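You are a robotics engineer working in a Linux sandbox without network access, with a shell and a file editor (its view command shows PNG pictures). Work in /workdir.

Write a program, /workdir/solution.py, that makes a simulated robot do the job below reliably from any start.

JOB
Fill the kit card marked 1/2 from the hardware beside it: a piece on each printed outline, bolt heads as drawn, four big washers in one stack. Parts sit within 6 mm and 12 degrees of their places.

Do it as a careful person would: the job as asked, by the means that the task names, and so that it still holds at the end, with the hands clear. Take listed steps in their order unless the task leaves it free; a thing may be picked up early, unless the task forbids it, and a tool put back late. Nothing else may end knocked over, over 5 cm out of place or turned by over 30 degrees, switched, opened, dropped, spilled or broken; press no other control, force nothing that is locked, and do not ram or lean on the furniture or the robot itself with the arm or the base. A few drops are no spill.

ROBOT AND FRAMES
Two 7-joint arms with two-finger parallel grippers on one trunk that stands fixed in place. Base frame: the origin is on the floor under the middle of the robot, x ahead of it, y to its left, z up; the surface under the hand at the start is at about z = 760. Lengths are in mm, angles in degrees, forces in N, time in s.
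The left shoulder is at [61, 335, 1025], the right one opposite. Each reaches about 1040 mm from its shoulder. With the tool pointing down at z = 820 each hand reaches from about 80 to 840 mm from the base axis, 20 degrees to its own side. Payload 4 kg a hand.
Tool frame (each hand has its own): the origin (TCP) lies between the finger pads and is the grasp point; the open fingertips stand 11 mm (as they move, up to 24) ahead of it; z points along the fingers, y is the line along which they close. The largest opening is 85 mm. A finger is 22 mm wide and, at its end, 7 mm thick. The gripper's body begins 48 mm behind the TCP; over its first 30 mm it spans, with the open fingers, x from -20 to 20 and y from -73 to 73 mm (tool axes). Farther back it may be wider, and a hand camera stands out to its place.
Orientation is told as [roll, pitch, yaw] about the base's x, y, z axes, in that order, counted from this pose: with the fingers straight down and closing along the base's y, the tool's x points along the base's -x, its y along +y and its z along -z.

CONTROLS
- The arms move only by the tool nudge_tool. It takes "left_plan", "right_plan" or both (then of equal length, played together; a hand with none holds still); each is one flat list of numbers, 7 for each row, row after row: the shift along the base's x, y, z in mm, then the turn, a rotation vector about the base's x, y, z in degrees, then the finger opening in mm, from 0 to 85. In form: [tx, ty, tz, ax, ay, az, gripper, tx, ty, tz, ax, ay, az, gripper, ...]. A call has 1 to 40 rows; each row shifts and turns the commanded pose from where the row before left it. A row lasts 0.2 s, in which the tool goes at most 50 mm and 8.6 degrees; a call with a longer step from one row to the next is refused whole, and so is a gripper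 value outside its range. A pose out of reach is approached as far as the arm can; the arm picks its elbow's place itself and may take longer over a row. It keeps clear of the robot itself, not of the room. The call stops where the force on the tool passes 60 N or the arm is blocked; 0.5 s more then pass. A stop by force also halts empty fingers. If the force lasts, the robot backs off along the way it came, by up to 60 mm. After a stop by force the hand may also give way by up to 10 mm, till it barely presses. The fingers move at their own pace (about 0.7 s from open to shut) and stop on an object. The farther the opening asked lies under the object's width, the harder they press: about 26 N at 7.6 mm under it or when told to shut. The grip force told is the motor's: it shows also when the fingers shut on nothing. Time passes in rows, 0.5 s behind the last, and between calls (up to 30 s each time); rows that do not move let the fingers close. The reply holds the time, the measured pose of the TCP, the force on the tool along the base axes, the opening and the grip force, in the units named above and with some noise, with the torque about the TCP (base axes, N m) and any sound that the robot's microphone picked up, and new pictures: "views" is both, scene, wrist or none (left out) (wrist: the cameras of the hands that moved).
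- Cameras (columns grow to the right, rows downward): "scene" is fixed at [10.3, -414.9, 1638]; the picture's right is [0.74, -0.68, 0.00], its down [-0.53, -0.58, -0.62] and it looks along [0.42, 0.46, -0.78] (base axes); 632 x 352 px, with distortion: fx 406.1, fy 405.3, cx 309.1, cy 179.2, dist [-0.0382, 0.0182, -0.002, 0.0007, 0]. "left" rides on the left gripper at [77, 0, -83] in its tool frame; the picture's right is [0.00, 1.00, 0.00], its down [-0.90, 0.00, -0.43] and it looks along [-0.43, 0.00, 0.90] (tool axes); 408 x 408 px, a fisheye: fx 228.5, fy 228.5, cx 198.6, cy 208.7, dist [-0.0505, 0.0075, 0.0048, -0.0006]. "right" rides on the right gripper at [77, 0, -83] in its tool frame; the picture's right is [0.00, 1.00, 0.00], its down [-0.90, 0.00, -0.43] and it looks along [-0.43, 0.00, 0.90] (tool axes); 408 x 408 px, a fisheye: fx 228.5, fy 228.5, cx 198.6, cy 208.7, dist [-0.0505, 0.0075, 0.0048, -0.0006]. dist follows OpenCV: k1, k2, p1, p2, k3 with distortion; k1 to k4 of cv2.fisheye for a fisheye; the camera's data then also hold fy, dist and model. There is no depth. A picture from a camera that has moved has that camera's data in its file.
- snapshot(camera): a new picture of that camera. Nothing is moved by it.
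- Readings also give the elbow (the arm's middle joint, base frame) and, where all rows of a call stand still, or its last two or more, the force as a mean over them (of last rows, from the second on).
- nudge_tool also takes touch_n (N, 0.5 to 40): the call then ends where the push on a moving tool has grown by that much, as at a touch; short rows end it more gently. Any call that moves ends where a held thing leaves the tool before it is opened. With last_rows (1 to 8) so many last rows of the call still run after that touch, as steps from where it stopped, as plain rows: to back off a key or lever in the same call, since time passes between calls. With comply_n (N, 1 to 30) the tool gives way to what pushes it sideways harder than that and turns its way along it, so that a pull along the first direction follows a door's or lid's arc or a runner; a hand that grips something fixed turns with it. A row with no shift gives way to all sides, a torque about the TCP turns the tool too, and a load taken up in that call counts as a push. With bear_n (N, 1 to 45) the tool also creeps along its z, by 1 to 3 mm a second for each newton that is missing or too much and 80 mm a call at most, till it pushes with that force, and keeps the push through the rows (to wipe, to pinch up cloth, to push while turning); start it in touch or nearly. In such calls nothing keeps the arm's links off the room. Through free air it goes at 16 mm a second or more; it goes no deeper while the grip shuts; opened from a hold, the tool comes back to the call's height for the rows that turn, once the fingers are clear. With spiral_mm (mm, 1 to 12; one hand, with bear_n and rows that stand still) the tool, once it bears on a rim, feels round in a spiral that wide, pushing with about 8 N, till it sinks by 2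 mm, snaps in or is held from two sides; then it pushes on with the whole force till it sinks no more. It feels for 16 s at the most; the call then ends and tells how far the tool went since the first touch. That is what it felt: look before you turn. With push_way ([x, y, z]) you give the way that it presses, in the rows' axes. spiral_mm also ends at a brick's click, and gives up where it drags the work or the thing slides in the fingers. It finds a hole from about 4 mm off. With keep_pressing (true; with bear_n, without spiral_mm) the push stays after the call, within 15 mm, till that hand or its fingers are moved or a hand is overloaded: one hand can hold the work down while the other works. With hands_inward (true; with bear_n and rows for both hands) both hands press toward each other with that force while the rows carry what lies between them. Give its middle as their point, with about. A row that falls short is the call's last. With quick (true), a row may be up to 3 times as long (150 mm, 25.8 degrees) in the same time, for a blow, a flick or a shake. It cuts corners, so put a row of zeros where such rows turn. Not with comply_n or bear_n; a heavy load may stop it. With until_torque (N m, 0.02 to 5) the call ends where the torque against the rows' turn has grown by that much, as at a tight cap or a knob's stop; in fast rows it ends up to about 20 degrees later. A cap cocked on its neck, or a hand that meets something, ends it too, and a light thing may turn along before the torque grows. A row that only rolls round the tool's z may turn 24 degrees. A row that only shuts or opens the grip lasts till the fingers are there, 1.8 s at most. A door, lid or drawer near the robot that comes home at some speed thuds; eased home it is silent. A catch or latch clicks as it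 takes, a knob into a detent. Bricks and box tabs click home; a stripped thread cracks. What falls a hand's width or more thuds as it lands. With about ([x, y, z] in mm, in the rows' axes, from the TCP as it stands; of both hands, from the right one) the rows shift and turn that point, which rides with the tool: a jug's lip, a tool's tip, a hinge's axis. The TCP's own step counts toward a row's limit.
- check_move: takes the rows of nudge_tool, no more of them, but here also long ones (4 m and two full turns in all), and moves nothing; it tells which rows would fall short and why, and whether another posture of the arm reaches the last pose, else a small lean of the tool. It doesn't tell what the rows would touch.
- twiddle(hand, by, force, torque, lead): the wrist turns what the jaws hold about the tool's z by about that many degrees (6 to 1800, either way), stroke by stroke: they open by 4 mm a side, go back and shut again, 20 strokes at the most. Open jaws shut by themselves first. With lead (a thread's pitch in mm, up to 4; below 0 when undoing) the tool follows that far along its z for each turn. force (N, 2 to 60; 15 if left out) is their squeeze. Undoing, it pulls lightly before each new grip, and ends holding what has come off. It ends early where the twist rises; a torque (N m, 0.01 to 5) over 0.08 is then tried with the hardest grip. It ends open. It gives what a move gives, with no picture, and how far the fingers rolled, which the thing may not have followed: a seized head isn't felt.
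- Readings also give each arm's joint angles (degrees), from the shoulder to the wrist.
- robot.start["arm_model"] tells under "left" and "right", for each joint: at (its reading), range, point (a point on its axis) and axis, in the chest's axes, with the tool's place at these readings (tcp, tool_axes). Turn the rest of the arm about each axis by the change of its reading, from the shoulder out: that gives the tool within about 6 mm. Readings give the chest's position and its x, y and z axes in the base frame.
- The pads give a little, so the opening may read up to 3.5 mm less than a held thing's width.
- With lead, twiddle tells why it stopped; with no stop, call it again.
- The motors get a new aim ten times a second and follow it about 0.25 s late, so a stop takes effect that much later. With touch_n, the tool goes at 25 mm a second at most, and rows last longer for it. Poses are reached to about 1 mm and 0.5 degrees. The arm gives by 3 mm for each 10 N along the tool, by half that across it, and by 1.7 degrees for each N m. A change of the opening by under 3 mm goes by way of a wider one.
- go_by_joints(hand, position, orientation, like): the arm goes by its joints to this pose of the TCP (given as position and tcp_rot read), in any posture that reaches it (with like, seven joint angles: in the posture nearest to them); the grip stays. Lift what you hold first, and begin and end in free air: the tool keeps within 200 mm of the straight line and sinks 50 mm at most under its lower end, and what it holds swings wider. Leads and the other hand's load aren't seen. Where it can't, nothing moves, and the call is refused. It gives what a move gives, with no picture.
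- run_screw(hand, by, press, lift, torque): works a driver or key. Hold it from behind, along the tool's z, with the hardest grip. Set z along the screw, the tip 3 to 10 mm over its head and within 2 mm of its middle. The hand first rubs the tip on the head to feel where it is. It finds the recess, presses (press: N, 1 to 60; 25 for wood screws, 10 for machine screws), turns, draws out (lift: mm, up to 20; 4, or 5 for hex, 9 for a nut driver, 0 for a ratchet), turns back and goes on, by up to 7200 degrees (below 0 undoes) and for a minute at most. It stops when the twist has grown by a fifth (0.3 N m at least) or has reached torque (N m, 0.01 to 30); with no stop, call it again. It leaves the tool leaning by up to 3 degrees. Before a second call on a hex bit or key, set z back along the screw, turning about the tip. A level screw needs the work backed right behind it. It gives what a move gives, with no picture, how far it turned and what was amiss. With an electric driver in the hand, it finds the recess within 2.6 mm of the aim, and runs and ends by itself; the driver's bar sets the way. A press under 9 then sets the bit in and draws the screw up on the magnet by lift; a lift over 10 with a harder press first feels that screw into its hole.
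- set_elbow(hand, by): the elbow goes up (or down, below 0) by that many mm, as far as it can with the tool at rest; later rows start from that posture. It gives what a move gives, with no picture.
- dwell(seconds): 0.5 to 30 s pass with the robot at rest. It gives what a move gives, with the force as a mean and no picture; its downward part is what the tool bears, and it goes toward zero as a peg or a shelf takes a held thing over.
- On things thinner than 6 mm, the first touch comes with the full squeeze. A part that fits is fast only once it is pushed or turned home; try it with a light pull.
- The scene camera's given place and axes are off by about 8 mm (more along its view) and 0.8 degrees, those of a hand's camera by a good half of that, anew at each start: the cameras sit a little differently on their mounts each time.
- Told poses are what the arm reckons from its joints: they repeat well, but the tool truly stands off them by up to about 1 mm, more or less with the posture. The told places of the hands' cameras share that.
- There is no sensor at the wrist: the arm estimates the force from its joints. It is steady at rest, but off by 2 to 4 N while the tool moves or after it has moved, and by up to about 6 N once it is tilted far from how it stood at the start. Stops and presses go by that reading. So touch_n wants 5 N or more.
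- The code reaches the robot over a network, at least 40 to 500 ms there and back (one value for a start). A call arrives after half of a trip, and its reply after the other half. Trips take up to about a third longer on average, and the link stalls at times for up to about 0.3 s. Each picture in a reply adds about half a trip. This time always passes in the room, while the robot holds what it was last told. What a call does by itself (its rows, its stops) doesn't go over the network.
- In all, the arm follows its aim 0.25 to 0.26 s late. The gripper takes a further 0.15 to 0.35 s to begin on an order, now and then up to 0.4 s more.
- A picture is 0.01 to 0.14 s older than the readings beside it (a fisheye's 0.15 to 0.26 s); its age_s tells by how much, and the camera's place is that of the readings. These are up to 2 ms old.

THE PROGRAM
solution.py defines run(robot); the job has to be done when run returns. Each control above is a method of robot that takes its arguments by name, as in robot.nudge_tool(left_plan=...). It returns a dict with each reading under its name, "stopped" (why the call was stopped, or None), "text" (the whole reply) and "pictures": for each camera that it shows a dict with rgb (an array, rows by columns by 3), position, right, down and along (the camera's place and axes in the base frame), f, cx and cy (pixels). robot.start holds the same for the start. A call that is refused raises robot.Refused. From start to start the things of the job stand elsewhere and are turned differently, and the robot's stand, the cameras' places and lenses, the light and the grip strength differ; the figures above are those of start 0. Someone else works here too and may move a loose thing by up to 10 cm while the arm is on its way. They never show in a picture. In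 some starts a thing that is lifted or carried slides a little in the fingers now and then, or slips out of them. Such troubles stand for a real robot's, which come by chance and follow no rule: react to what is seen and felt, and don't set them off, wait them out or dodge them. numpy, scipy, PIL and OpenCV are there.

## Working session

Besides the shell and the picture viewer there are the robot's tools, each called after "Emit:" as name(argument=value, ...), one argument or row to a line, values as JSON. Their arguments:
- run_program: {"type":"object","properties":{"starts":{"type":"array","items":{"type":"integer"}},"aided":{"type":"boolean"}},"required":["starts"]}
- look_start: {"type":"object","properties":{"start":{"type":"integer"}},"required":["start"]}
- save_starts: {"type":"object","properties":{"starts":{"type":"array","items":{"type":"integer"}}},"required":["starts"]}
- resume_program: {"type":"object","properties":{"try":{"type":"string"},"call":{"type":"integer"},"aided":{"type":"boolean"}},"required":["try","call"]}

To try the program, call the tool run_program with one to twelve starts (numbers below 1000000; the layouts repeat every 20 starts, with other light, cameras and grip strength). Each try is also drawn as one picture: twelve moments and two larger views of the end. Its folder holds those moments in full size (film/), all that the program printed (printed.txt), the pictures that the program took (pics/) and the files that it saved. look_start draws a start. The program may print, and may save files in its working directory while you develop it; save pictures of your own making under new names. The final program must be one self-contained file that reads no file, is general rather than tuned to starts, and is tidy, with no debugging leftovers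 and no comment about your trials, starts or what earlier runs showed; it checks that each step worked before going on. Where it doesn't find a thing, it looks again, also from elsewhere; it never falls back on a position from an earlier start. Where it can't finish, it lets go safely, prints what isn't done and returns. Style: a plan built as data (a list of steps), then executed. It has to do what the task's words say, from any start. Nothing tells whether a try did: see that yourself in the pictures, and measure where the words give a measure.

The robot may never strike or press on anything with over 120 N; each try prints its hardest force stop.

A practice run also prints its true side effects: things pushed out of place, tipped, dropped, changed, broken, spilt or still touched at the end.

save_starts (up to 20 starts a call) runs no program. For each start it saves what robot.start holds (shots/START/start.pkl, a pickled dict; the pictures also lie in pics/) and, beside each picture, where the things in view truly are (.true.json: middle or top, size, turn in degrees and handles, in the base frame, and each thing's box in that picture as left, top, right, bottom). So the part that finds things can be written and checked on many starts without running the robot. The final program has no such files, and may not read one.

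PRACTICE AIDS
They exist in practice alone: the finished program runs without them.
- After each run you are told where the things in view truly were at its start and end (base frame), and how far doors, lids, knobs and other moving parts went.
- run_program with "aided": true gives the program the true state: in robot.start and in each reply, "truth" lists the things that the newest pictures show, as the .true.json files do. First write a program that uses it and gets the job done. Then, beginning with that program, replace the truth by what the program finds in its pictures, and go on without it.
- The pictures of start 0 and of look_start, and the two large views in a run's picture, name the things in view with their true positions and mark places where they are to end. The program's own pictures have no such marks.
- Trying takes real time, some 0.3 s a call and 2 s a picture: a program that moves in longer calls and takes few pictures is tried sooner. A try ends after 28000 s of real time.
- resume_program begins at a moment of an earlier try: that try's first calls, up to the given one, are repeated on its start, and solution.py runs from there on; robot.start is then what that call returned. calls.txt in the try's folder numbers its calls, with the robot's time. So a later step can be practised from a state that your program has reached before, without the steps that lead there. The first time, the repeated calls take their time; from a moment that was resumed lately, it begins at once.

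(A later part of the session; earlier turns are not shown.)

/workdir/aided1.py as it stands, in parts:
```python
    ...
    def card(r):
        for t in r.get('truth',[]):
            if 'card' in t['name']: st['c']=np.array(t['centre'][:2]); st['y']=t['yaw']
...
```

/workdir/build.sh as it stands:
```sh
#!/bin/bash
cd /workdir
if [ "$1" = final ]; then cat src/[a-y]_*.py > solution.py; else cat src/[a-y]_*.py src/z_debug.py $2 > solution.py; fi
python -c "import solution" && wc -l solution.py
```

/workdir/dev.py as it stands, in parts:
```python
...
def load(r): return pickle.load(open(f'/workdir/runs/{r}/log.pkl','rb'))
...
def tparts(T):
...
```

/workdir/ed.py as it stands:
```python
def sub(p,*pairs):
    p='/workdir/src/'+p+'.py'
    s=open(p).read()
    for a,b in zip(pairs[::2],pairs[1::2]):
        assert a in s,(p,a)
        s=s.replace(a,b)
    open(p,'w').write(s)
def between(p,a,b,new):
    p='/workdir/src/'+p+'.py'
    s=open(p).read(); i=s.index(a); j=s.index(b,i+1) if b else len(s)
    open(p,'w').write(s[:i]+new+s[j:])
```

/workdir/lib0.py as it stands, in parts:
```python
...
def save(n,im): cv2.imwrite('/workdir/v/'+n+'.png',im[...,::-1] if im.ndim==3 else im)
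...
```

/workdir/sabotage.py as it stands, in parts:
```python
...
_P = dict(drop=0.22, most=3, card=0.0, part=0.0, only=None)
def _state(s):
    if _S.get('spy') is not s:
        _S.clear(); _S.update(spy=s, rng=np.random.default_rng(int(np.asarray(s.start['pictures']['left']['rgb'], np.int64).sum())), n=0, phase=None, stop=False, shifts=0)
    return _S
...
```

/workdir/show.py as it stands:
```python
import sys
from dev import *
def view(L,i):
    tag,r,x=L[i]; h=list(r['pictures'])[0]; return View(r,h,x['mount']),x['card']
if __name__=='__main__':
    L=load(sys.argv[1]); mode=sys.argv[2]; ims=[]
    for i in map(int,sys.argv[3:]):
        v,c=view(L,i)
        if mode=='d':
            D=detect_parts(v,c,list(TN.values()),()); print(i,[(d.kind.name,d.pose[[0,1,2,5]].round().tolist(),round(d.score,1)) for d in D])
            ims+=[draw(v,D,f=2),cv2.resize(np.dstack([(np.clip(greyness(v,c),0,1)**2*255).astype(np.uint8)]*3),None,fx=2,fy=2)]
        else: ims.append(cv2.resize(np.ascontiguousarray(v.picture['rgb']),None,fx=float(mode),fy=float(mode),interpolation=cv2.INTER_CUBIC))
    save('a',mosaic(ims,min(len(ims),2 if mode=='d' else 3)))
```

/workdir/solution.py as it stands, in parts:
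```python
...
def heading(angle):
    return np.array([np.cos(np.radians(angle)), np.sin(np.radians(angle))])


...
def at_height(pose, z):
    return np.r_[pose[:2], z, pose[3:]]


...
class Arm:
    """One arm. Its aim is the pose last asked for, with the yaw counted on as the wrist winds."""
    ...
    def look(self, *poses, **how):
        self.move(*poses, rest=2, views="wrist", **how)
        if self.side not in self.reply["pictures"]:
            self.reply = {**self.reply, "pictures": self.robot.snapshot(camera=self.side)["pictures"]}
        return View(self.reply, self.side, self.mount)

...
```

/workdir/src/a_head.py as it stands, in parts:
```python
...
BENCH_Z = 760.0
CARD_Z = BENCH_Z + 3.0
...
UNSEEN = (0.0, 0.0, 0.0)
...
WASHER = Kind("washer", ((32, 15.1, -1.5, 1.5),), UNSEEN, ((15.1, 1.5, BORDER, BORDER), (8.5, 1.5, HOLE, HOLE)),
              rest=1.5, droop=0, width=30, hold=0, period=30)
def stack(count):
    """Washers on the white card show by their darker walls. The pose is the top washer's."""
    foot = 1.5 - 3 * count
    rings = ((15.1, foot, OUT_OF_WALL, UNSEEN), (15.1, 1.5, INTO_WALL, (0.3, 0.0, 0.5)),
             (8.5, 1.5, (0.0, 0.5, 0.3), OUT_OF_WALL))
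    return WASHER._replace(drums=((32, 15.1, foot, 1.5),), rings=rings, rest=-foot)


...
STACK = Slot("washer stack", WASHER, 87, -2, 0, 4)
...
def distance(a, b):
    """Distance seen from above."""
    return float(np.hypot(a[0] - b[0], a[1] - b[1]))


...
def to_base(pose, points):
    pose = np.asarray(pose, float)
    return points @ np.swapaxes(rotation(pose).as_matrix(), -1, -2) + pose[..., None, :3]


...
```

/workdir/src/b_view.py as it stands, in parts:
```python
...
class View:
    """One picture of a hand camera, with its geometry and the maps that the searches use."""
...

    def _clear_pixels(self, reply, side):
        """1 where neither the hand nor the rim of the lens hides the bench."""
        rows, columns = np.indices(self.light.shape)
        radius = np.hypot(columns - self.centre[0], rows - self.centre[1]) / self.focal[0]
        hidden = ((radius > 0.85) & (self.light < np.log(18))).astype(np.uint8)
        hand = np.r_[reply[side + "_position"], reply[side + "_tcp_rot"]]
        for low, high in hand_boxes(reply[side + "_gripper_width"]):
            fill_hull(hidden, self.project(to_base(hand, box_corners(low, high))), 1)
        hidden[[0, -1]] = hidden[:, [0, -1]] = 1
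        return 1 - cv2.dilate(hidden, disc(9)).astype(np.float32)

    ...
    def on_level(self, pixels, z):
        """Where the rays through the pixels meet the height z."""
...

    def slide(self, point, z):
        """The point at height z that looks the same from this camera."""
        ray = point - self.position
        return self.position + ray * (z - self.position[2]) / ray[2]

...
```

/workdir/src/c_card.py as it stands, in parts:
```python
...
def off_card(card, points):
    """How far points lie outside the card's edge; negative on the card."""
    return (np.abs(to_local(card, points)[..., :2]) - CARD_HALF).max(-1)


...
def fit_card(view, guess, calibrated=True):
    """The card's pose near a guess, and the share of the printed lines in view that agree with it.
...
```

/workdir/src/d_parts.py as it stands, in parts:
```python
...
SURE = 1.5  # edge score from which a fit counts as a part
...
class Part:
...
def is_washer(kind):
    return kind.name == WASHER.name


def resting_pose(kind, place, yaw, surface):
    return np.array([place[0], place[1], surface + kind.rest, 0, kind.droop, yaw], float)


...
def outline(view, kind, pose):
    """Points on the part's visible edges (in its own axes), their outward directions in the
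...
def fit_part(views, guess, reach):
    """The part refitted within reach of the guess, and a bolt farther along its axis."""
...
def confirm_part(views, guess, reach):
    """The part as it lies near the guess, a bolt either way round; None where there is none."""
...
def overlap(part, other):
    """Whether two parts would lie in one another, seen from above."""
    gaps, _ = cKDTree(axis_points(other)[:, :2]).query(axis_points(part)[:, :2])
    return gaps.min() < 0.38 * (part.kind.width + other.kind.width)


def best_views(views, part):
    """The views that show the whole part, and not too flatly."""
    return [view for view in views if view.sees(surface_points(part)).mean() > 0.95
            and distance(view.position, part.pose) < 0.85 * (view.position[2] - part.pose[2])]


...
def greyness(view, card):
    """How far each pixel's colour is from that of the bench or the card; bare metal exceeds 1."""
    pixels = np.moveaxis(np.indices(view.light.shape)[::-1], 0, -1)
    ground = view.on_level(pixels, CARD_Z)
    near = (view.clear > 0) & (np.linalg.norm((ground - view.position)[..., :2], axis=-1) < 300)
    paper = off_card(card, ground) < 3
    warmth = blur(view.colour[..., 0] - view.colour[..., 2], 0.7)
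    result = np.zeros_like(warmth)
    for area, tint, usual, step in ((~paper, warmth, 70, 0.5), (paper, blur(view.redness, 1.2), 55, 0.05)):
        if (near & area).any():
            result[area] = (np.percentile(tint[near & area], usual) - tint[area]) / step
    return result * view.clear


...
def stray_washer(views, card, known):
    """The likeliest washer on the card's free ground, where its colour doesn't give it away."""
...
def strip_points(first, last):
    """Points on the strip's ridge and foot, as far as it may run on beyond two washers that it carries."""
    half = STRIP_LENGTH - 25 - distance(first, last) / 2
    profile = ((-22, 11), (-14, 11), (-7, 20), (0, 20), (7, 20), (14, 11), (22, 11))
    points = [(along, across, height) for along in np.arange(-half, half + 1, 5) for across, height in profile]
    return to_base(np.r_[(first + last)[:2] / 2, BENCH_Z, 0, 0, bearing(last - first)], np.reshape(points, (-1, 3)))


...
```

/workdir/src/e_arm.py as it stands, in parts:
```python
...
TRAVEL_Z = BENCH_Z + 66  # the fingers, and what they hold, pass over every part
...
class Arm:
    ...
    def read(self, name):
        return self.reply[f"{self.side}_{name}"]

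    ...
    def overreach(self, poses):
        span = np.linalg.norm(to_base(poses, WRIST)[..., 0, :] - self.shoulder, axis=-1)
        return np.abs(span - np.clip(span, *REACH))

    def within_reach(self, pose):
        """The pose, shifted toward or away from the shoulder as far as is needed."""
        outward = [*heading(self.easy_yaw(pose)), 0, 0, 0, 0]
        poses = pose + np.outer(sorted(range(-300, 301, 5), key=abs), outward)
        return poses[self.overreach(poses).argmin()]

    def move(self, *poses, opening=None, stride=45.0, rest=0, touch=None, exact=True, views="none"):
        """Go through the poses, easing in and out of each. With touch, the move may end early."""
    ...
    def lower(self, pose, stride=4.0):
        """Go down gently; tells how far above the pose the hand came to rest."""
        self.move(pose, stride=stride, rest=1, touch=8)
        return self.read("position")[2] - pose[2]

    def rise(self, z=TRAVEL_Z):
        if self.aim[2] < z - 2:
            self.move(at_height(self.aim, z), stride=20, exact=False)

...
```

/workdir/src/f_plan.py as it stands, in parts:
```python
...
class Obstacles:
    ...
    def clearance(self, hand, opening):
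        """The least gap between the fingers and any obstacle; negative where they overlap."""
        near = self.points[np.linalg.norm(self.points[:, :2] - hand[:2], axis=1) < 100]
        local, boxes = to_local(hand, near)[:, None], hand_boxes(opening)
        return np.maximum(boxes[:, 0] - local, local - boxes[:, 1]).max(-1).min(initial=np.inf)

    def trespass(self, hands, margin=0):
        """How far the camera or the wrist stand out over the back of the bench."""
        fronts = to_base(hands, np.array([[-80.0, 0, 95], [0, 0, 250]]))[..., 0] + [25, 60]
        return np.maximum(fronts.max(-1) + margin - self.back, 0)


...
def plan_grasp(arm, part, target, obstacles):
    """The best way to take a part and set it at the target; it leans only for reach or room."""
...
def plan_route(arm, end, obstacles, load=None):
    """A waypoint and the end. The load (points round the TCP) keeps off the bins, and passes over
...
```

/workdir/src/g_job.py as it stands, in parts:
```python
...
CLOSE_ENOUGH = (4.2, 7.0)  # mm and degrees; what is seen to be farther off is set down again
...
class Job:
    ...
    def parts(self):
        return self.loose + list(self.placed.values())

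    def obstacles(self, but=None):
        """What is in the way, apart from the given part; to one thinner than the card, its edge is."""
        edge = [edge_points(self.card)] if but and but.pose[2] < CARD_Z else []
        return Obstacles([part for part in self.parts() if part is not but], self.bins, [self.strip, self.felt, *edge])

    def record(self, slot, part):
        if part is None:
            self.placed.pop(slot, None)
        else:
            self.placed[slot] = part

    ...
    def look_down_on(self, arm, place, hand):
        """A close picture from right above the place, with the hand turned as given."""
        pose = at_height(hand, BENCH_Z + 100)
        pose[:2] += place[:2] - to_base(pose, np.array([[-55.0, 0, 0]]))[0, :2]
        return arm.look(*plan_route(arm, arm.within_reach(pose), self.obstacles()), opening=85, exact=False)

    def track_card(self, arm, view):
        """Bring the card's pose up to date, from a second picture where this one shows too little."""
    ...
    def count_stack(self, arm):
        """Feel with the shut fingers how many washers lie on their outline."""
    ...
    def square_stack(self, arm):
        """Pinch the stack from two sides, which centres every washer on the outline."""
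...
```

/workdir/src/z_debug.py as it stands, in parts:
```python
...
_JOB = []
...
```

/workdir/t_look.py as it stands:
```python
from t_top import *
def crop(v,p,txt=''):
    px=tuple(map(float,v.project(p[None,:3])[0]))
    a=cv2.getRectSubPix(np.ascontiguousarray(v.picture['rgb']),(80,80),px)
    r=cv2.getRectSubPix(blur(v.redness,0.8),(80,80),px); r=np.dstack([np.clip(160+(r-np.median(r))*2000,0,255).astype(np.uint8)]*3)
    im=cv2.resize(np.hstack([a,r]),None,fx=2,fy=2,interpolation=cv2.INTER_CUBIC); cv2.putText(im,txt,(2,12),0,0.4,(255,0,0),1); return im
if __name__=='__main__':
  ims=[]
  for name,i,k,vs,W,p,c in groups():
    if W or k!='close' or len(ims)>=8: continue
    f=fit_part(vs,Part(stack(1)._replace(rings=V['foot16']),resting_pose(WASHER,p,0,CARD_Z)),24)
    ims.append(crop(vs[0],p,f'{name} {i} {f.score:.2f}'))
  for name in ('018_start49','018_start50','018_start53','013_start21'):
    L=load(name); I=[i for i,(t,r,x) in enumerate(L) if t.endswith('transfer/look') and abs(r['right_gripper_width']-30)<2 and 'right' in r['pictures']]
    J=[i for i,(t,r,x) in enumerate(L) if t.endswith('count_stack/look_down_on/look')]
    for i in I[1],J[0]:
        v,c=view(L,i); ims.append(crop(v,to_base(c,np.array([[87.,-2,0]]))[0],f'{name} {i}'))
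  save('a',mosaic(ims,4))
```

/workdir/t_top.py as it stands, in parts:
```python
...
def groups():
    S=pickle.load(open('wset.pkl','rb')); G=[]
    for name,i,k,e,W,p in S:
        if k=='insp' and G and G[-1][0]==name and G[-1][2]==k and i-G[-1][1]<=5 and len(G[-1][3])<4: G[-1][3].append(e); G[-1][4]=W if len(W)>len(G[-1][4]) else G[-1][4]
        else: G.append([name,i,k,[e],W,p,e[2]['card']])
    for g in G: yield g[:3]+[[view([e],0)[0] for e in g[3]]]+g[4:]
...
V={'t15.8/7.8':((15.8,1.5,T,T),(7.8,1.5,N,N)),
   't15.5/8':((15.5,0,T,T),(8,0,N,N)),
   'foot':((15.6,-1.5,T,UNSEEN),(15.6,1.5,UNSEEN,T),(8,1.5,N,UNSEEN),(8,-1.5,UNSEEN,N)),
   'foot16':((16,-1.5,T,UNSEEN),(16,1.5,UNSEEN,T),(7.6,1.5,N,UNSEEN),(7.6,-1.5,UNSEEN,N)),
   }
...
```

View /workdir/v/a.png

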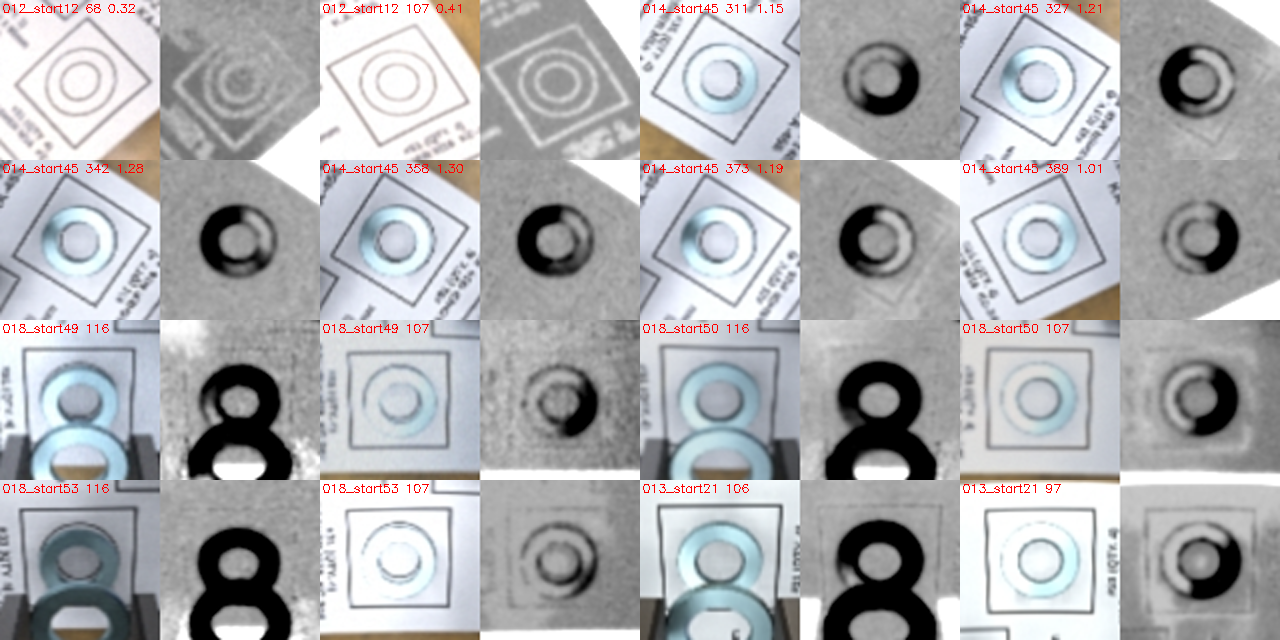

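```bash
cd /workdir && grep -E "^(10[6-9]|11[01]) " runs/018_start53/out.txt | cut -c1-110; grep -E "^(110) " runs/018_start49/out.txt | cut -c1-110;  grep -E "^(100) " runs/018_start61/out.txt | cut -c1-110
cat src/[a-e]_*.py > solution.py; cat >> solution.py <<'E'
import pickle
def run(robot):
    arm = Arm(robot, 'right'); home = arm.aim.copy(); out = []
    for opening, z in ((0, 816), (85, 826), (85, 806)):
        for off in (0, 20, 40):
            pose = at_height(home, z); pose[:2] += off * heading(home[5])
            arm.look(pose, pose, pose, opening=opening); out.append(((opening, z, off), arm.reply))
    pickle.dump(out, open('shade.pkl', 'wb'))
E
```

```text
106 improve/transfer/rise r 307.0 [406.2, -34.7, 826.3] [0.1, 0.2, -82.8] J [23, 38, -26, 102, 23, 45, 36] F [
107 count_stack/look_down_on/look r 308.9 [412.8, -89.0, 859.9] [0.1, 0.1, -82.7] J [14, 33, -29, 105, 21, 47,
108 fill/improve/count_stack r 310.8 [405.7, -33.8, 815.4] [-0.2, 0.0, -82.8] J [24, 40, -26, 102, 23, 44, 36]
109 improve/count_stack/lower r 314.3 [406.0, -34.8, 789.9] [-0.2, 0.1, -82.9] J [24, 42, -24, 103, 25, 40, 35
110 improve/count_stack/rise r 315.5 [405.9, -34.4, 825.8] [-0.1, 0.1, -82.9] J [23, 39, -26, 102, 23, 45, 36]
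111 transfer/look_down_on/look r 318.2 [475.2, -232.1, 859.6] [0.2, -0.3, -88.1] J [-6, 32, -28, 105, 20, 47, 
110 improve/count_stack/rise r 305.8 [336.5, -93.1, 826.6] [0.0, -0.2, -88.2] J [16, 32, -33, 119, 29, 38, 23]
100 improve/count_stack/rise r 288.6 [416.1, -9.6, 825.6] [0.1, 0.0, -81.8] J [44, 38, 3, 98, -3, 45, 59] F [-
```

Emit:
resume_program(
  try="018_start53",
  call=110,
)

```text
start 53: the program ran to its end; ended at 337 s after 9 calls; force stops 0; side effects: none; picture: runs/020_start53/film.png
truly, at the start (base frame, mm): pivot hardware card middle [397.0, 53.0, 761.0], turned -83.0 degrees; thick pivot bolt middle [385.0, 225.0, 770.0], turned 3.0 degrees; thick pivot bolt middle [380.0, 285.0, 770.0], turned -2.0 degrees; handle bolt middle [339.0, 373.0, 768.0], turned 109.0 degrees; stubby bolt middle [320.0, -126.0, 768.0], turned -8.0 degrees; stubby bolt middle [365.0, -196.0, 768.0], turned 11.0 degrees; stubby bolt middle [323.0, -279.0, 768.0], turned -3.0 degrees; stubby bolt middle [396.0, -138.0, 768.0], turned 32.0 degrees; big lock nut middle [411.0, -344.0, 768.0], turned 117.0 degrees; big lock nut middle [332.0, -354.0, 768.0], turned 49.0 degrees; big washer middle [473.0, -127.0, 781.0], turned -88.0 degrees; big washer middle [475.0, -177.0, 781.0], turned -88.0 degrees; big washer middle [476.0, -227.0, 781.0], turned -88.0 degrees; big washer middle [477.0, -277.0, 781.0], turned -88.0 degrees; washer strip middle [475.0, -202.0, 770.0], turned -88.0 degrees; small washer middle [565.0, 54.0, 765.0], turned 145.0 degrees
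truly, at the end (base frame, mm): pivot hardware card middle [397.0, 53.0, 761.0], turned -83.0 degrees; thick pivot bolt middle [456.0, 85.0, 773.0], turned -83.0 degrees; thick pivot bolt middle [421.0, 81.0, 773.0], turned -82.0 degrees; handle bolt middle [382.0, 102.0, 770.0], turned -83.0 degrees; stubby bolt middle [335.0, 108.0, 770.0], turned 7.0 degrees; stubby bolt middle [338.0, 80.0, 770.0], turned 7.0 degrees; stubby bolt middle [342.0, 51.0, 770.0], turned 8.0 degrees; stubby bolt middle [331.0, 138.0, 770.0], turned 7.0 degrees; big lock nut middle [411.0, -344.0, 768.0], turned 117.0 degrees; big lock nut middle [332.0, -354.0, 768.0], turned 49.0 degrees; big washer middle [406.0, -36.0, 764.0], turned -83.0 degrees; big washer middle [475.0, -177.0, 781.0], turned -88.0 degrees; big washer middle [476.0, -227.0, 781.0], turned -88.0 degrees; big washer middle [477.0, -277.0, 781.0], turned -88.0 degrees; washer strip middle [475.0, -202.0, 770.0], turned -88.0 degrees; small washer middle [570.0, 15.0, 766.0], turned 129.0 degrees
truly, parts that move: battery fan vanes turns from 0 (shut) to 180 (open) degrees: 0 at the start, 0 to 0 on the way, 0 at the end
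```

Emit:
resume_program(
  try="018_start61",
  call=100,
)

```text
start 61: the program ran to its end; ended at 309 s after 9 calls; force stops 0; side effects: none; picture: runs/021_start61/film.png
truly, at the start (base frame, mm): pivot hardware card middle [427.0, -96.0, 761.0], turned 98.0 degrees; thick pivot bolt middle [435.0, 75.0, 770.0], turned 3.0 degrees; thick pivot bolt middle [399.0, 173.0, 770.0], turned 19.0 degrees; handle bolt middle [382.0, 296.0, 768.0], turned 171.0 degrees; stubby bolt middle [355.0, -287.0, 768.0], turned -11.0 degrees; stubby bolt middle [365.0, -339.0, 768.0], turned 17.0 degrees; stubby bolt middle [368.0, -392.0, 768.0], turned 16.0 degrees; stubby bolt middle [454.0, -327.0, 768.0], turned 13.0 degrees; big lock nut middle [484.0, -459.0, 768.0], turned -91.0 degrees; big lock nut middle [426.0, -379.0, 768.0], turned 19.0 degrees; big washer middle [545.0, -316.0, 781.0], turned -89.0 degrees; big washer middle [546.0, -366.0, 781.0], turned -89.0 degrees; big washer middle [547.0, -416.0, 781.0], turned -89.0 degrees; big washer middle [548.0, -466.0, 781.0], turned -89.0 degrees; battery fan vanes middle [739.0, 192.0, 1025.0], turned to 0.0 degrees (shut 0.0, open 180.0); reject bin middle [690.0, 25.0, 805.0], turned 90.0 degrees
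truly, at the end (base frame, mm): pivot hardware card middle [427.0, -96.0, 761.0], turned 98.0 degrees; thick pivot bolt middle [405.0, -124.0, 773.0], turned 98.0 degrees; thick pivot bolt middle [367.0, -129.0, 773.0], turned 99.0 degrees; handle bolt middle [442.0, -143.0, 770.0], turned 98.0 degrees; stubby bolt middle [483.0, -95.0, 770.0], turned -172.0 degrees; stubby bolt middle [365.0, -339.0, 768.0], turned 17.0 degrees; stubby bolt middle [368.0, -392.0, 768.0], turned 16.0 degrees; stubby bolt middle [454.0, -327.0, 768.0], turned 13.0 degrees; big lock nut middle [482.0, -45.0, 771.0], turned -82.0 degrees; big lock nut middle [476.0, -3.0, 771.0], turned 39.0 degrees; big washer middle [417.0, -9.0, 764.0], turned -82.0 degrees; big washer middle [546.0, -366.0, 781.0], turned -89.0 degrees; big washer middle [547.0, -416.0, 781.0], turned -89.0 degrees; big washer middle [548.0, -466.0, 781.0], turned -89.0 degrees; small washer middle [615.0, -96.0, 765.0], turned 145.0 degrees; small washer middle [620.0, -135.0, 766.0], turned 129.0 degrees
truly, parts that move: battery fan vanes turns from 0 (shut) to 180 (open) degrees: 0 at the start, 0 to 0 on the way, 0 at the end
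```

Emit:
resume_program(
  try="018_start49",
  call=110,
)

```text
start 49: the program ran to its end; ended at 326 s after 9 calls; force stops 0; side effects: none; picture: runs/022_start49/film.png
truly, at the start (base frame, mm): pivot hardware card middle [336.0, -5.0, 761.0], turned -88.0 degrees; thick pivot bolt middle [341.0, 167.0, 770.0], turned 3.0 degrees; thick pivot bolt middle [330.0, 235.0, 770.0], turned -2.0 degrees; handle bolt middle [365.0, 340.0, 768.0], turned 100.0 degrees; stubby bolt middle [269.0, -170.0, 768.0], turned 0.0 degrees; stubby bolt middle [345.0, -240.0, 768.0], turned -17.0 degrees; stubby bolt middle [248.0, -269.0, 768.0], turned 8.0 degrees; stubby bolt middle [357.0, -187.0, 768.0], turned 8.0 degrees; big lock nut middle [261.0, -363.0, 768.0], turned -178.0 degrees; big lock nut middle [468.0, -436.0, 768.0], turned -103.0 degrees; big washer middle [458.0, -218.0, 781.0], turned -96.0 degrees; big washer middle [452.0, -267.0, 781.0], turned -96.0 degrees; big washer middle [447.0, -317.0, 781.0], turned -96.0 degrees; big washer middle [441.0, -367.0, 781.0], turned -96.0 degrees; battery fan vanes middle [639.0, 292.0, 1025.0], turned to 0.0 degrees (shut 0.0, open 180.0); reject bin middle [590.0, 125.0, 805.0], turned 90.0 degrees
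truly, at the end (base frame, mm): pivot hardware card middle [336.0, -5.0, 761.0], turned -88.0 degrees; thick pivot bolt middle [401.0, 21.0, 773.0], turned -88.0 degrees; thick pivot bolt middle [363.0, 20.0, 773.0], turned -89.0 degrees; handle bolt middle [327.0, 46.0, 770.0], turned -89.0 degrees; stubby bolt middle [279.0, 86.0, 770.0], turned 1.0 degrees; stubby bolt middle [280.0, 27.0, 770.0], turned 2.0 degrees; stubby bolt middle [283.0, -3.0, 770.0], turned 1.0 degrees; stubby bolt middle [280.0, 56.0, 770.0], turned 2.0 degrees; big lock nut middle [261.0, -363.0, 768.0], turned -178.0 degrees; big lock nut middle [468.0, -436.0, 768.0], turned -103.0 degrees; big washer middle [337.0, -93.0, 764.0], turned -88.0 degrees; big washer middle [452.0, -267.0, 781.0], turned -96.0 degrees; big washer middle [447.0, -317.0, 781.0], turned -96.0 degrees; big washer middle [441.0, -367.0, 781.0], turned -96.0 degrees; washer strip middle [449.0, -292.0, 770.0], turned -96.0 degrees; small washer middle [521.0, -64.0, 766.0], turned 149.0 degrees
truly, parts that move: battery fan vanes turns from 0 (shut) to 180 (open) degrees: 0 at the start, 0 to 0 on the way, 0 at the end
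```

```bash
cd /workdir && cat > t_shade.py <<'E'
from t_look import *
ims=[]
for r,src,i in (('020_start53','018_start53',110),('021_start61','018_start61',100),('022_start49','018_start49',110)):
    x=load(src)[i][2]; p=to_base(x['card'],np.array([[87.,-2,0]]))[0]
    for key,rep in pickle.load(open(f'runs/{r}/shade.pkl','rb')):
        v=View(rep,'right',x['mount'])
        F=[fit_part([v],Part(k,resting_pose(WASHER,p,0,CARD_Z)),24) for k in (WASHER,stack(1)._replace(rings=V['foot16']))]
        ims.append(crop(v,p,f'{key} {F[0].score:.2f} {F[1].score:.2f} share {fit_card(v,x["card"])[1]:.2f}')[:140])
save('a',mosaic(ims,3))
E
python t_shade.py
```

```text
(no output)
```

View /workdir/v/a.png

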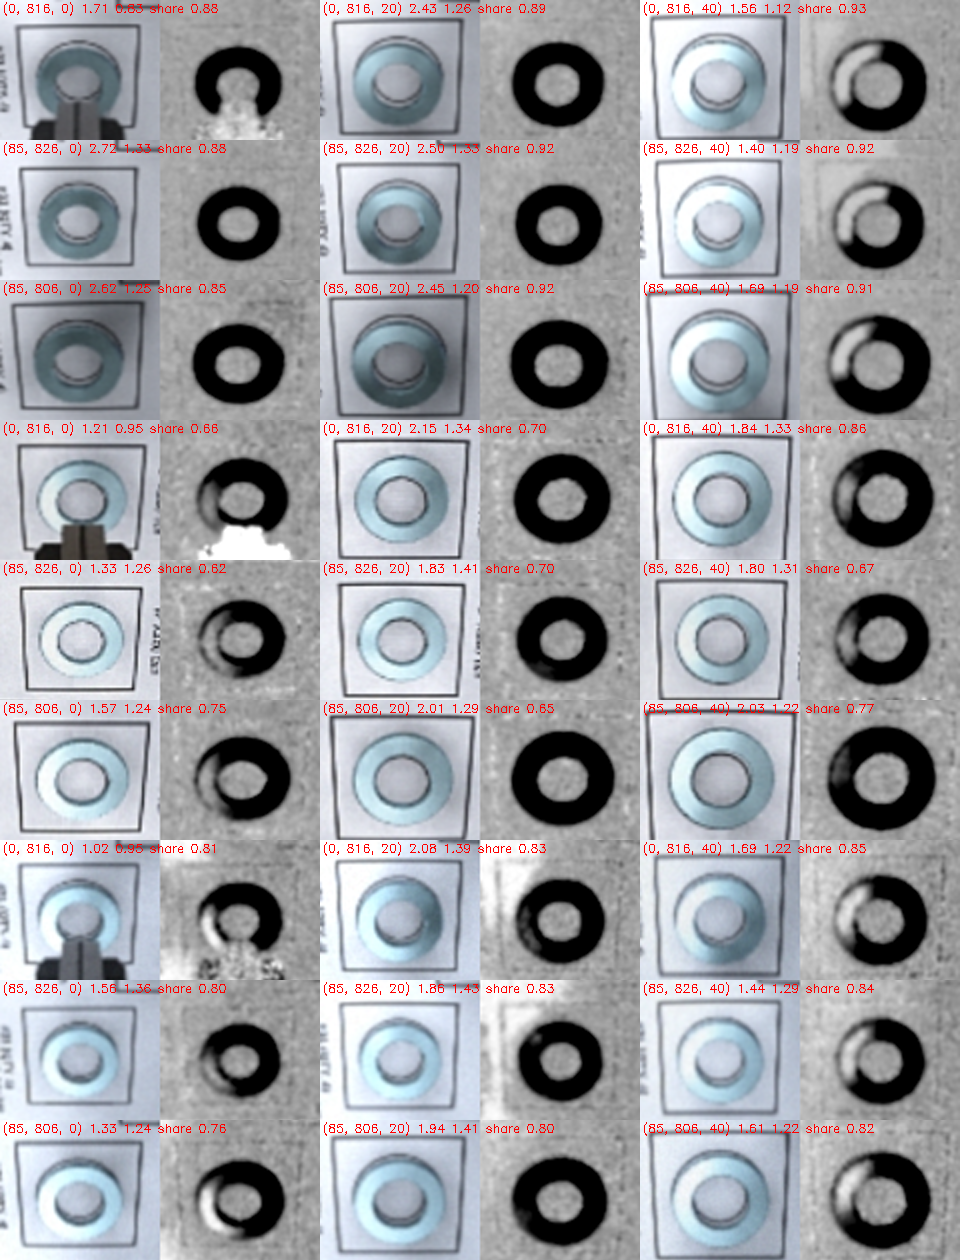

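```bash
cd /workdir && rm -rf src_bak2 && cp -r src src_bak2 && cat > /tmp/e.py <<'E'
from ed import sub, between
sub('a_head',
'''LIGHTER = (0.0, 1.5, 0.0)
''','''LIGHTER = (0.0, 1.5, 0.0)
INTO_TINT = (-1.0, 0.0, 0.0)
OUT_OF_TINT = (1.0, 0.0, 0.0)
''',
'''              rest=1.5, droop=0, width=30, hold=0, period=30)
''','''              rest=1.5, droop=0, width=30, hold=0, period=30)
# Out of the hand's shade, a washer is as white as the card; only its walls are tinted.
PALE_WASHER = WASHER._replace(rings=((16, -1.5, OUT_OF_TINT, UNSEEN), (16, 1.5, UNSEEN, OUT_OF_TINT),
                                     (7.6, 1.5, INTO_TINT, UNSEEN), (7.6, -1.5, UNSEEN, INTO_TINT)))
''',
'"""Washers on the white card show by their darker walls. The pose is the top washer\'s."""',
'"""A stack on the white card shows by its darker walls. The pose is the top washer\'s."""')
sub('d_parts',
'''FAINT = 0.9  # the same for bright washers on the white card
''','''HALF_SHADED = 1.15  # the same for a washer on the card at the edge of the hand's shade
FAINT = 0.9  # and for the stack in full light
''',
'''    faint = is_washer(fit.kind) and fit.kind is not WASHER
    return fit if fit.score > (FAINT if faint else SURE) else None
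''','''    return fit if fit.score > SURE else None
''',
'''                look = stack(1) if kind is WASHER and on_card else kind
                yield Part(look, resting''','''                yield Part(kind, resting''',
'''def triangulate(views, view, part):''','''def triangulate(views, view, part, card):''',
'''    if part.kind is WASHER:
        fits = {level''','''    if part.kind is WASHER and not is_pale(part, card):
        fits = {level''',
'''def resting_pose(''','''def is_pale(part, card):
    return is_washer(part.kind) and off_card(card, part.pose[:3]) < 0


def resting_pose(''')
between('d_parts','def stray_washer(','def strip_points(','''def washer_hints(views, card, known):
    """The places on the card's free ground that look most like a washer, the likeliest first."""
    tiles = np.array(list(itertools.product(range(-105, 106, 30), range(-75, 76, 30), [0])), float)
    fits = [fit_part(views, Part(PALE_WASHER, resting_pose(WASHER, place, 0, CARD_Z)), 15)
            for place in to_base(card, tiles)]
    hints = []
    for fit in sorted(fits, key=merit, reverse=True):
        if not any(overlap(fit, part) for part in known + hints):
            hints.append(Part(WASHER, fit.pose, fit.score))
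    return hints


def askew_washer(view, top, leeway):
    """A washer that reaches over the stack, but lies farther than leeway from the place of its top."""
    fits = [fit_part([view], Part(WASHER, top + [x, y, 0, 0, 0, 0]), 10)
            for x, y in itertools.product((-20, 0, 20), repeat=2)]
    fits = [fit for fit in fits if fit.score > HALF_SHADED and leeway < distance(fit.pose, top) < WASHER.width + 2]
    return max(fits, key=merit, default=None)


''')
sub('f_plan',
'''            cost = (1000 * arm.overreach(hand) + 3 * max(abs(hand[5] - easy) - 130, 0) + 2 * obstacles.trespass(hand)
                    + 40 * max(4 - obstacles.clearance(hand, grip.width + margin), 0)
                    + 12 * (margins[0] - margin) + 20 * abs(aside))
''','''            gap = min(obstacles.clearance(hand, opening) for opening in (grip.width, grip.width + margin))
            cost = (1000 * arm.overreach(hand) + 3 * max(abs(hand[5] - easy) - 130, 0) + 2 * obstacles.trespass(hand)
                    + 40 * max(4 - gap, 0) + 12 * (margins[0] - margin) + 20 * abs(aside))
''')
between('g_job','    def look_down_on(','    def track_card(','''    def look_down_on(self, arm, part, hand):
        """A close picture of the part, with the hand turned as given. It shades a washer on the card."""
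        height, ahead = (TRAVEL_Z, 22.0) if is_pale(part, self.card) else (BENCH_Z + 100, 55.0)
        pose = at_height(hand, height)
        pose[:2] += part.pose[:2] - to_base(pose, np.array([[-ahead, 0, 0]]))[0, :2]
        return arm.look(*plan_route(arm, arm.within_reach(pose), self.obstacles()), opening=85, exact=False)

''')
between('g_job','    def count_stack(','    def square_stack(','''    def count_stack(self, arm):
        """Feel with the shut fingers how many washers lie on their outline. One that lies too far
        askew for a pinch to centre it counts as loose; the lowest is hardly caught by a pinch."""
        view = self.look_down_on(arm, self.outline(STACK), arm.aim)
        self.track_card(arm, view)
        target = self.target(STACK)
        probe = plan_grasp(arm, self.outline(STACK), target, self.obstacles(but=self.placed.get(STACK))).pick
        arm.move(*plan_route(arm, at_height(probe, TRAVEL_Z - 10), self.obstacles()), opening=0, rest=1)
        count = round((arm.lower(probe, stride=2.5) - 2.5) / 3)
        arm.rise()
        askew = askew_washer(view, self.target(STACK, max(count - 1, 0)), 8 if count > 1 else CLOSE_ENOUGH[0])
        if askew:
            self.add_loose(Part(WASHER, resting_pose(WASHER, askew.pose, 0, CARD_Z), askew.score))
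            count = min(count, STACK.pieces) - (distance(askew.pose, target) < 24)
        self.squared = False
        self.record(STACK, Part(stack(count), self.target(STACK, count - 1)) if count > 0 else None)

''')
sub('g_job',
'''    def pieces(self, slot):''','''    def outline(self, slot):
        return Part(slot.kind, self.target(slot))

    def pieces(self, slot):''',
'''    def forget(self, part):''','''    def add_loose(self, part):
        self.loose = [other for other in self.loose if not overlap(other, part)] + [part]

    def forget(self, part):''',
'''        """The loose part of the slot's kind that is nearest to the card, on it or on the arm's side."""
''','''        """A loose part for the slot on the card or the arm's side: one in the way, else the nearest."""
''',
'''        return min(parts, key=lambda part: distance(part.pose, self.card), default=None)
''','''        return min(parts, key=lambda part: (not overlap(part, self.outline(slot)), distance(part.pose, self.card)),
                   default=None)
''',
'triangulate(views, view, part)','triangulate(views, view, part, self.card)',
'if not best_views(views, part)]','if is_pale(part, self.card) or not best_views(views, part)]',
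'''        if self.pieces(STACK) < STACK.pieces:
            self.loose += filter(None, [stray_washer(views, self.card, self.parts())])
''','''        if 0 < self.pieces(STACK) + sum(is_washer(part.kind) for part in self.loose) < STACK.pieces:
            self.search_card(arm, washer_hints(views, self.card, self.parts())[:4])

    def search_card(self, arm, hints):
        """Look closely where a missing washer may lie."""
        for hint in hints:
            washer = confirm_part([self.look_down_on(arm, hint, arm.aim)], hint, 10)
            if washer and not any(overlap(washer, part) for part in self.parts()):
                self.add_loose(washer)
                return
''',
'''            guess = Part(slot.kind, self.target(slot))
            showing = best_views(views, guess)
            if showing:
                self.record(slot, confirm_part(showing, guess, 8))''','''            showing = best_views(views, self.outline(slot))
            if showing:
                self.record(slot, confirm_part(showing, self.outline(slot), 8))''',
'self.look_down_on(arm, part.pose, grasp.pick)','self.look_down_on(arm, part, grasp.pick)',
'''        room = Part(slot.kind, self.target(slot))
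        if part is None or any(overlap(other, room) for''','''        if part is None or any(overlap(other, self.outline(slot)) for''',
'self.look_down_on(arm, self.target(slot), arm.aim)','self.look_down_on(arm, self.outline(slot), arm.aim)',
'CLOSE_ENOUGH = (4.2, 7.0)','CLOSE_ENOUGH = (4.2, 8.5)')
sub('z_debug',"'stray_washer'","'askew_washer'")
E
PYTHONPATH=. python /tmp/e.py && sed -i 's/self\.outline(/self.drawn(/g; s/def outline(self, slot)/def drawn(self, slot)/' src/g_job.py && cat > t_hint.py <<'E'
from t_top import *
for name,i,k,vs,W,p,c in groups():
    if k!='insp' or len(W)!=1 or W[0][2]>765: continue
    L=load(name); T={}
    known=[q for j in range(i,i+4) for q in tparts(L[j][1].get('truth',[])) if q.kind is not WASHER]
    t=time.time(); H=washer_hints(vs,c,known)
    print(name,i,[(round(distance(h.pose,W[0])),round(h.score,2),round(off_card(c,h.pose[:3]))) for h in H[:5]],round(time.time()-t,1))
E
python t_hint.py
```

```text
014_start45 142 [(1, 0.78, -32), (207, 0.73, -16), (88, 0.62, -16), (85, 0.51, -16), (98, 0.4, -15)] 3.3
014_start45 158 [(0, 0.81, -33), (208, 0.73, -15), (88, 0.63, -15), (84, 0.5, -16), (95, 0.39, -15)] 2.4
014_start45 173 [(1, 0.83, -33), (207, 0.73, -16), (87, 0.62, -16), (85, 0.5, -16), (95, 0.4, -15)] 2.0
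014_start45 189 [(0, 0.83, -32), (207, 0.7, -16), (88, 0.63, -16), (85, 0.51, -15), (95, 0.4, -15)] 2.2
014_start45 204 [(0, 0.81, -33), (207, 0.72, -16), (88, 0.61, -15), (85, 0.53, -16), (95, 0.4, -15)] 2.3
014_start45 220 [(0, 0.84, -33), (207, 0.74, -16), (87, 0.6, -15), (84, 0.5, -16), (96, 0.39, -15)] 2.5
014_start45 235 [(0, 0.85, -33), (207, 0.76, -15), (195, 0.65, -15), (88, 0.61, -15), (84, 0.51, -16)] 3.0
014_start45 259 [(0, 0.8, -32), (207, 0.73, -16), (87, 0.61, -15), (60, 0.34, -16), (29, 0.04, -60)] 3.1
014_start45 275 [(0, 0.78, -33), (207, 0.75, -16), (88, 0.61, -15), (60, 0.36, -16), (28, 0.06, -61)] 3.0
017_start45 130 [(1, 0.75, -30), (209, 0.73, -16), (86, 0.61, -15), (85, 0.51, -16), (100, 0.38, -16)] 2.7
017_start46 113 [(211, 0.79, -15), (199, 0.74, -15), (1, 0.64, -32), (84, 0.51, -15), (88, 0.48, -16)] 3.2
017_start46 130 [(211, 0.8, -14), (199, 0.73, -14), (1, 0.65, -32), (88, 0.47, -15), (84, 0.46, -15)] 2.9
017_start46 148 [(211, 0.78, -15), (199, 0.73, -15), (1, 0.62, -32), (88, 0.48, -16), (84, 0.47, -15)] 3.0
017_start46 160 [(210, 0.87, -15), (197, 0.68, -17), (89, 0.57, -15), (83, 0.55, -15), (0, 0.55, -31)] 2.9
017_start46 176 [(211, 0.79, -15), (198, 0.73, -20), (1, 0.7, -26), (83, 0.51, -7), (89, 0.45, -9)] 2.7
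017_start48 142 [(1, 1.5, -31), (209, 0.82, -15), (197, 0.66, -15), (88, 0.6, -15), (84, 0.53, -15)] 2.5
017_start48 155 [(1, 1.07, -31), (210, 0.82, -15), (198, 0.68, -15), (87, 0.6, -15), (84, 0.53, -15)] 2.4
017_start48 174 [(0, 1.22, -31), (209, 0.81, -15), (197, 0.67, -15), (87, 0.6, -16), (84, 0.54, -16)] 2.4
019_start44 146 [(209, 0.77, -15), (197, 0.73, -15), (84, 0.55, -15), (88, 0.46, -16), (1, 0.44, -31)] 2.8
019_start46 114 [(212, 0.79, -15), (200, 0.74, -15), (1, 0.7, -31), (83, 0.49, -15), (88, 0.46, -15)] 2.2
019_start46 132 [(212, 0.81, -15), (200, 0.74, -14), (1, 0.51, -31), (83, 0.47, -15), (88, 0.45, -16)] 2.4
019_start46 151 [(212, 0.79, -15), (200, 0.75, -15), (1, 0.58, -31), (83, 0.49, -15), (89, 0.47, -16)] 2.7
019_start50 131 [(198, 0.75, -15), (170, 0.51, -29), (76, 0.51, -16), (2, 0.45, -41), (98, 0.42, -15)] 2.3
019_start50 150 [(198, 0.75, -15), (77, 0.5, -16), (170, 0.5, -29), (2, 0.43, -40), (98, 0.41, -15)] 2.1
```

```bash
cd /workdir && grep -n "def washer_hints" src/d_parts.py && cat > /tmp/e.py <<'E'
from ed import sub, between
sub('b_view','''    def slide(self, point, z):''','''    def ground(self, z):
        return self.on_level(np.moveaxis(np.indices(self.light.shape)[::-1], 0, -1), z)

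    def slide(self, point, z):''',
'''    def _clear_pixels(''','''    def masked(self, kept):
        view = copy.copy(self)
        view.slopes = self.slopes * kept[..., None]
        return view

    def _clear_pixels(''')
sub('d_parts','''    pixels = np.moveaxis(np.indices(view.light.shape)[::-1], 0, -1)
    ground = view.on_level(pixels, CARD_Z)
''','''    ground = view.ground(CARD_Z)
''',
'''    tiles = np.array(list(itertools.product(range(-105, 106, 30), range(-75''','''    views = [view.masked(off_card(card, view.ground(CARD_Z)) < -5) for view in views]
    tiles = np.array(list(itertools.product(range(-105, 106, 30), range(-75''')
E
PYTHONPATH=. python /tmp/e.py && python t_hint.py | tail -16
```

```text
283:def washer_hints(views, card, known):
014_start45 275 [(0, 0.78, -33), (50, 0.07, -28), (28, 0.06, -61), (80, 0.06, -22)] 3.4
017_start45 130 [(1, 0.75, -30), (64, 0.07, -36), (77, 0.07, -36), (51, 0.06, -22), (78, 0.05, -22)] 2.7
017_start46 113 [(1, 0.64, -32), (72, 0.11, -42), (51, 0.1, -29), (29, 0.1, -60), (56, 0.1, -36)] 2.5
017_start46 130 [(1, 0.65, -32), (179, 0.45, -28), (72, 0.26, -42), (62, 0.26, -36), (51, 0.17, -29)] 2.5
017_start46 148 [(1, 0.62, -32), (180, 0.46, -28), (76, 0.17, -36), (55, 0.16, -35), (47, 0.13, -23)] 3.0
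017_start46 160 [(0, 0.55, -31), (60, 0.11, -39), (91, 0.08, -13), (28, 0.06, -58), (54, 0.05, -11)] 2.8
017_start46 176 [(1, 0.7, -26), (81, 0.2, -23), (89, 0.2, -23), (71, 0.14, -46), (55, 0.12, -28)] 2.6
017_start48 142 [(1, 1.5, -31), (77, 0.04, -23), (64, 0.03, -22), (51, 0.03, -28), (56, 0.03, -88)] 2.8
017_start48 155 [(1, 1.07, -31), (77, 0.03, -23), (76, 0.03, -22), (56, 0.03, -34), (84, 0.02, -18)] 3.2
017_start48 174 [(0, 1.22, -31), (77, 0.03, -23), (36, 0.03, -24), (89, 0.03, -25), (76, 0.03, -23)] 3.0
019_start44 146 [(1, 0.44, -31), (98, 0.21, -55), (75, 0.07, -42), (46, 0.06, -24), (47, 0.06, -28)] 2.3
019_start46 114 [(1, 0.7, -31), (56, 0.12, -37), (72, 0.12, -42), (80, 0.08, -23), (51, 0.08, -28)] 2.2
019_start46 132 [(1, 0.51, -31), (77, 0.22, -36), (56, 0.2, -36), (51, 0.16, -29), (30, 0.13, -60)] 2.2
019_start46 151 [(1, 0.58, -31), (77, 0.19, -35), (55, 0.17, -35), (52, 0.12, -28), (81, 0.09, -23)] 2.1
019_start50 131 [(169, 0.51, -29), (2, 0.45, -41), (79, 0.12, -42), (76, 0.12, -34), (36, 0.1, -24)] 2.2
019_start50 150 [(170, 0.5, -29), (2, 0.43, -40), (79, 0.14, -42), (76, 0.12, -35), (39, 0.1, -28)] 2.4
```

```bash
cd /workdir && cat > /tmp/e.py <<'E'
from ed import sub, between
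sub('d_parts','''FAINT = 0.9  # and for the stack in full light
''','''FAINT = 0.9  # and for the stack in full light
HINT = 0.25  # a pale washer may lie here
''',
'if not any(overlap(fit, part) for part in known + hints):','if fit.score > HINT and not any(overlap(fit, part) for part in known + hints):')
sub('g_job','self.parts())[:4])','self.parts())[:3])')
E
PYTHONPATH=. python /tmp/e.py && cat > sab_off.py <<'E'
_P.update(drop=0)
_sab0 = _sabotage
def _sabotage(s, tag, k):
    S = _state(s); rng = S['rng']; j = _JOB[0]
    if tag.endswith('transfer/lower') and 'right_plan' in k and abs(j.arms['right'].read('gripper_width') - 30) < 2 and S['n'] < 4 and rng.random() < 0.6:
        S['n'] += 1; d = heading(j.card[5] + rng.uniform(0, 360)) * rng.choice([6, 10, 14, 20, 26, 36])
        rows = np.array(k['right_plan']).reshape(-1, 7); rows[:2, :2] += d / 2
        print('INJECT offset', len(_LOG), d.round(), 'on', j.pieces(STACK))
        return {**k, 'right_plan': rows.ravel().tolist()}
    return _sab0(s, tag, k)
E
./build.sh dev "sabotage.py sab_off.py"
```

```text
1446 solution.py
```

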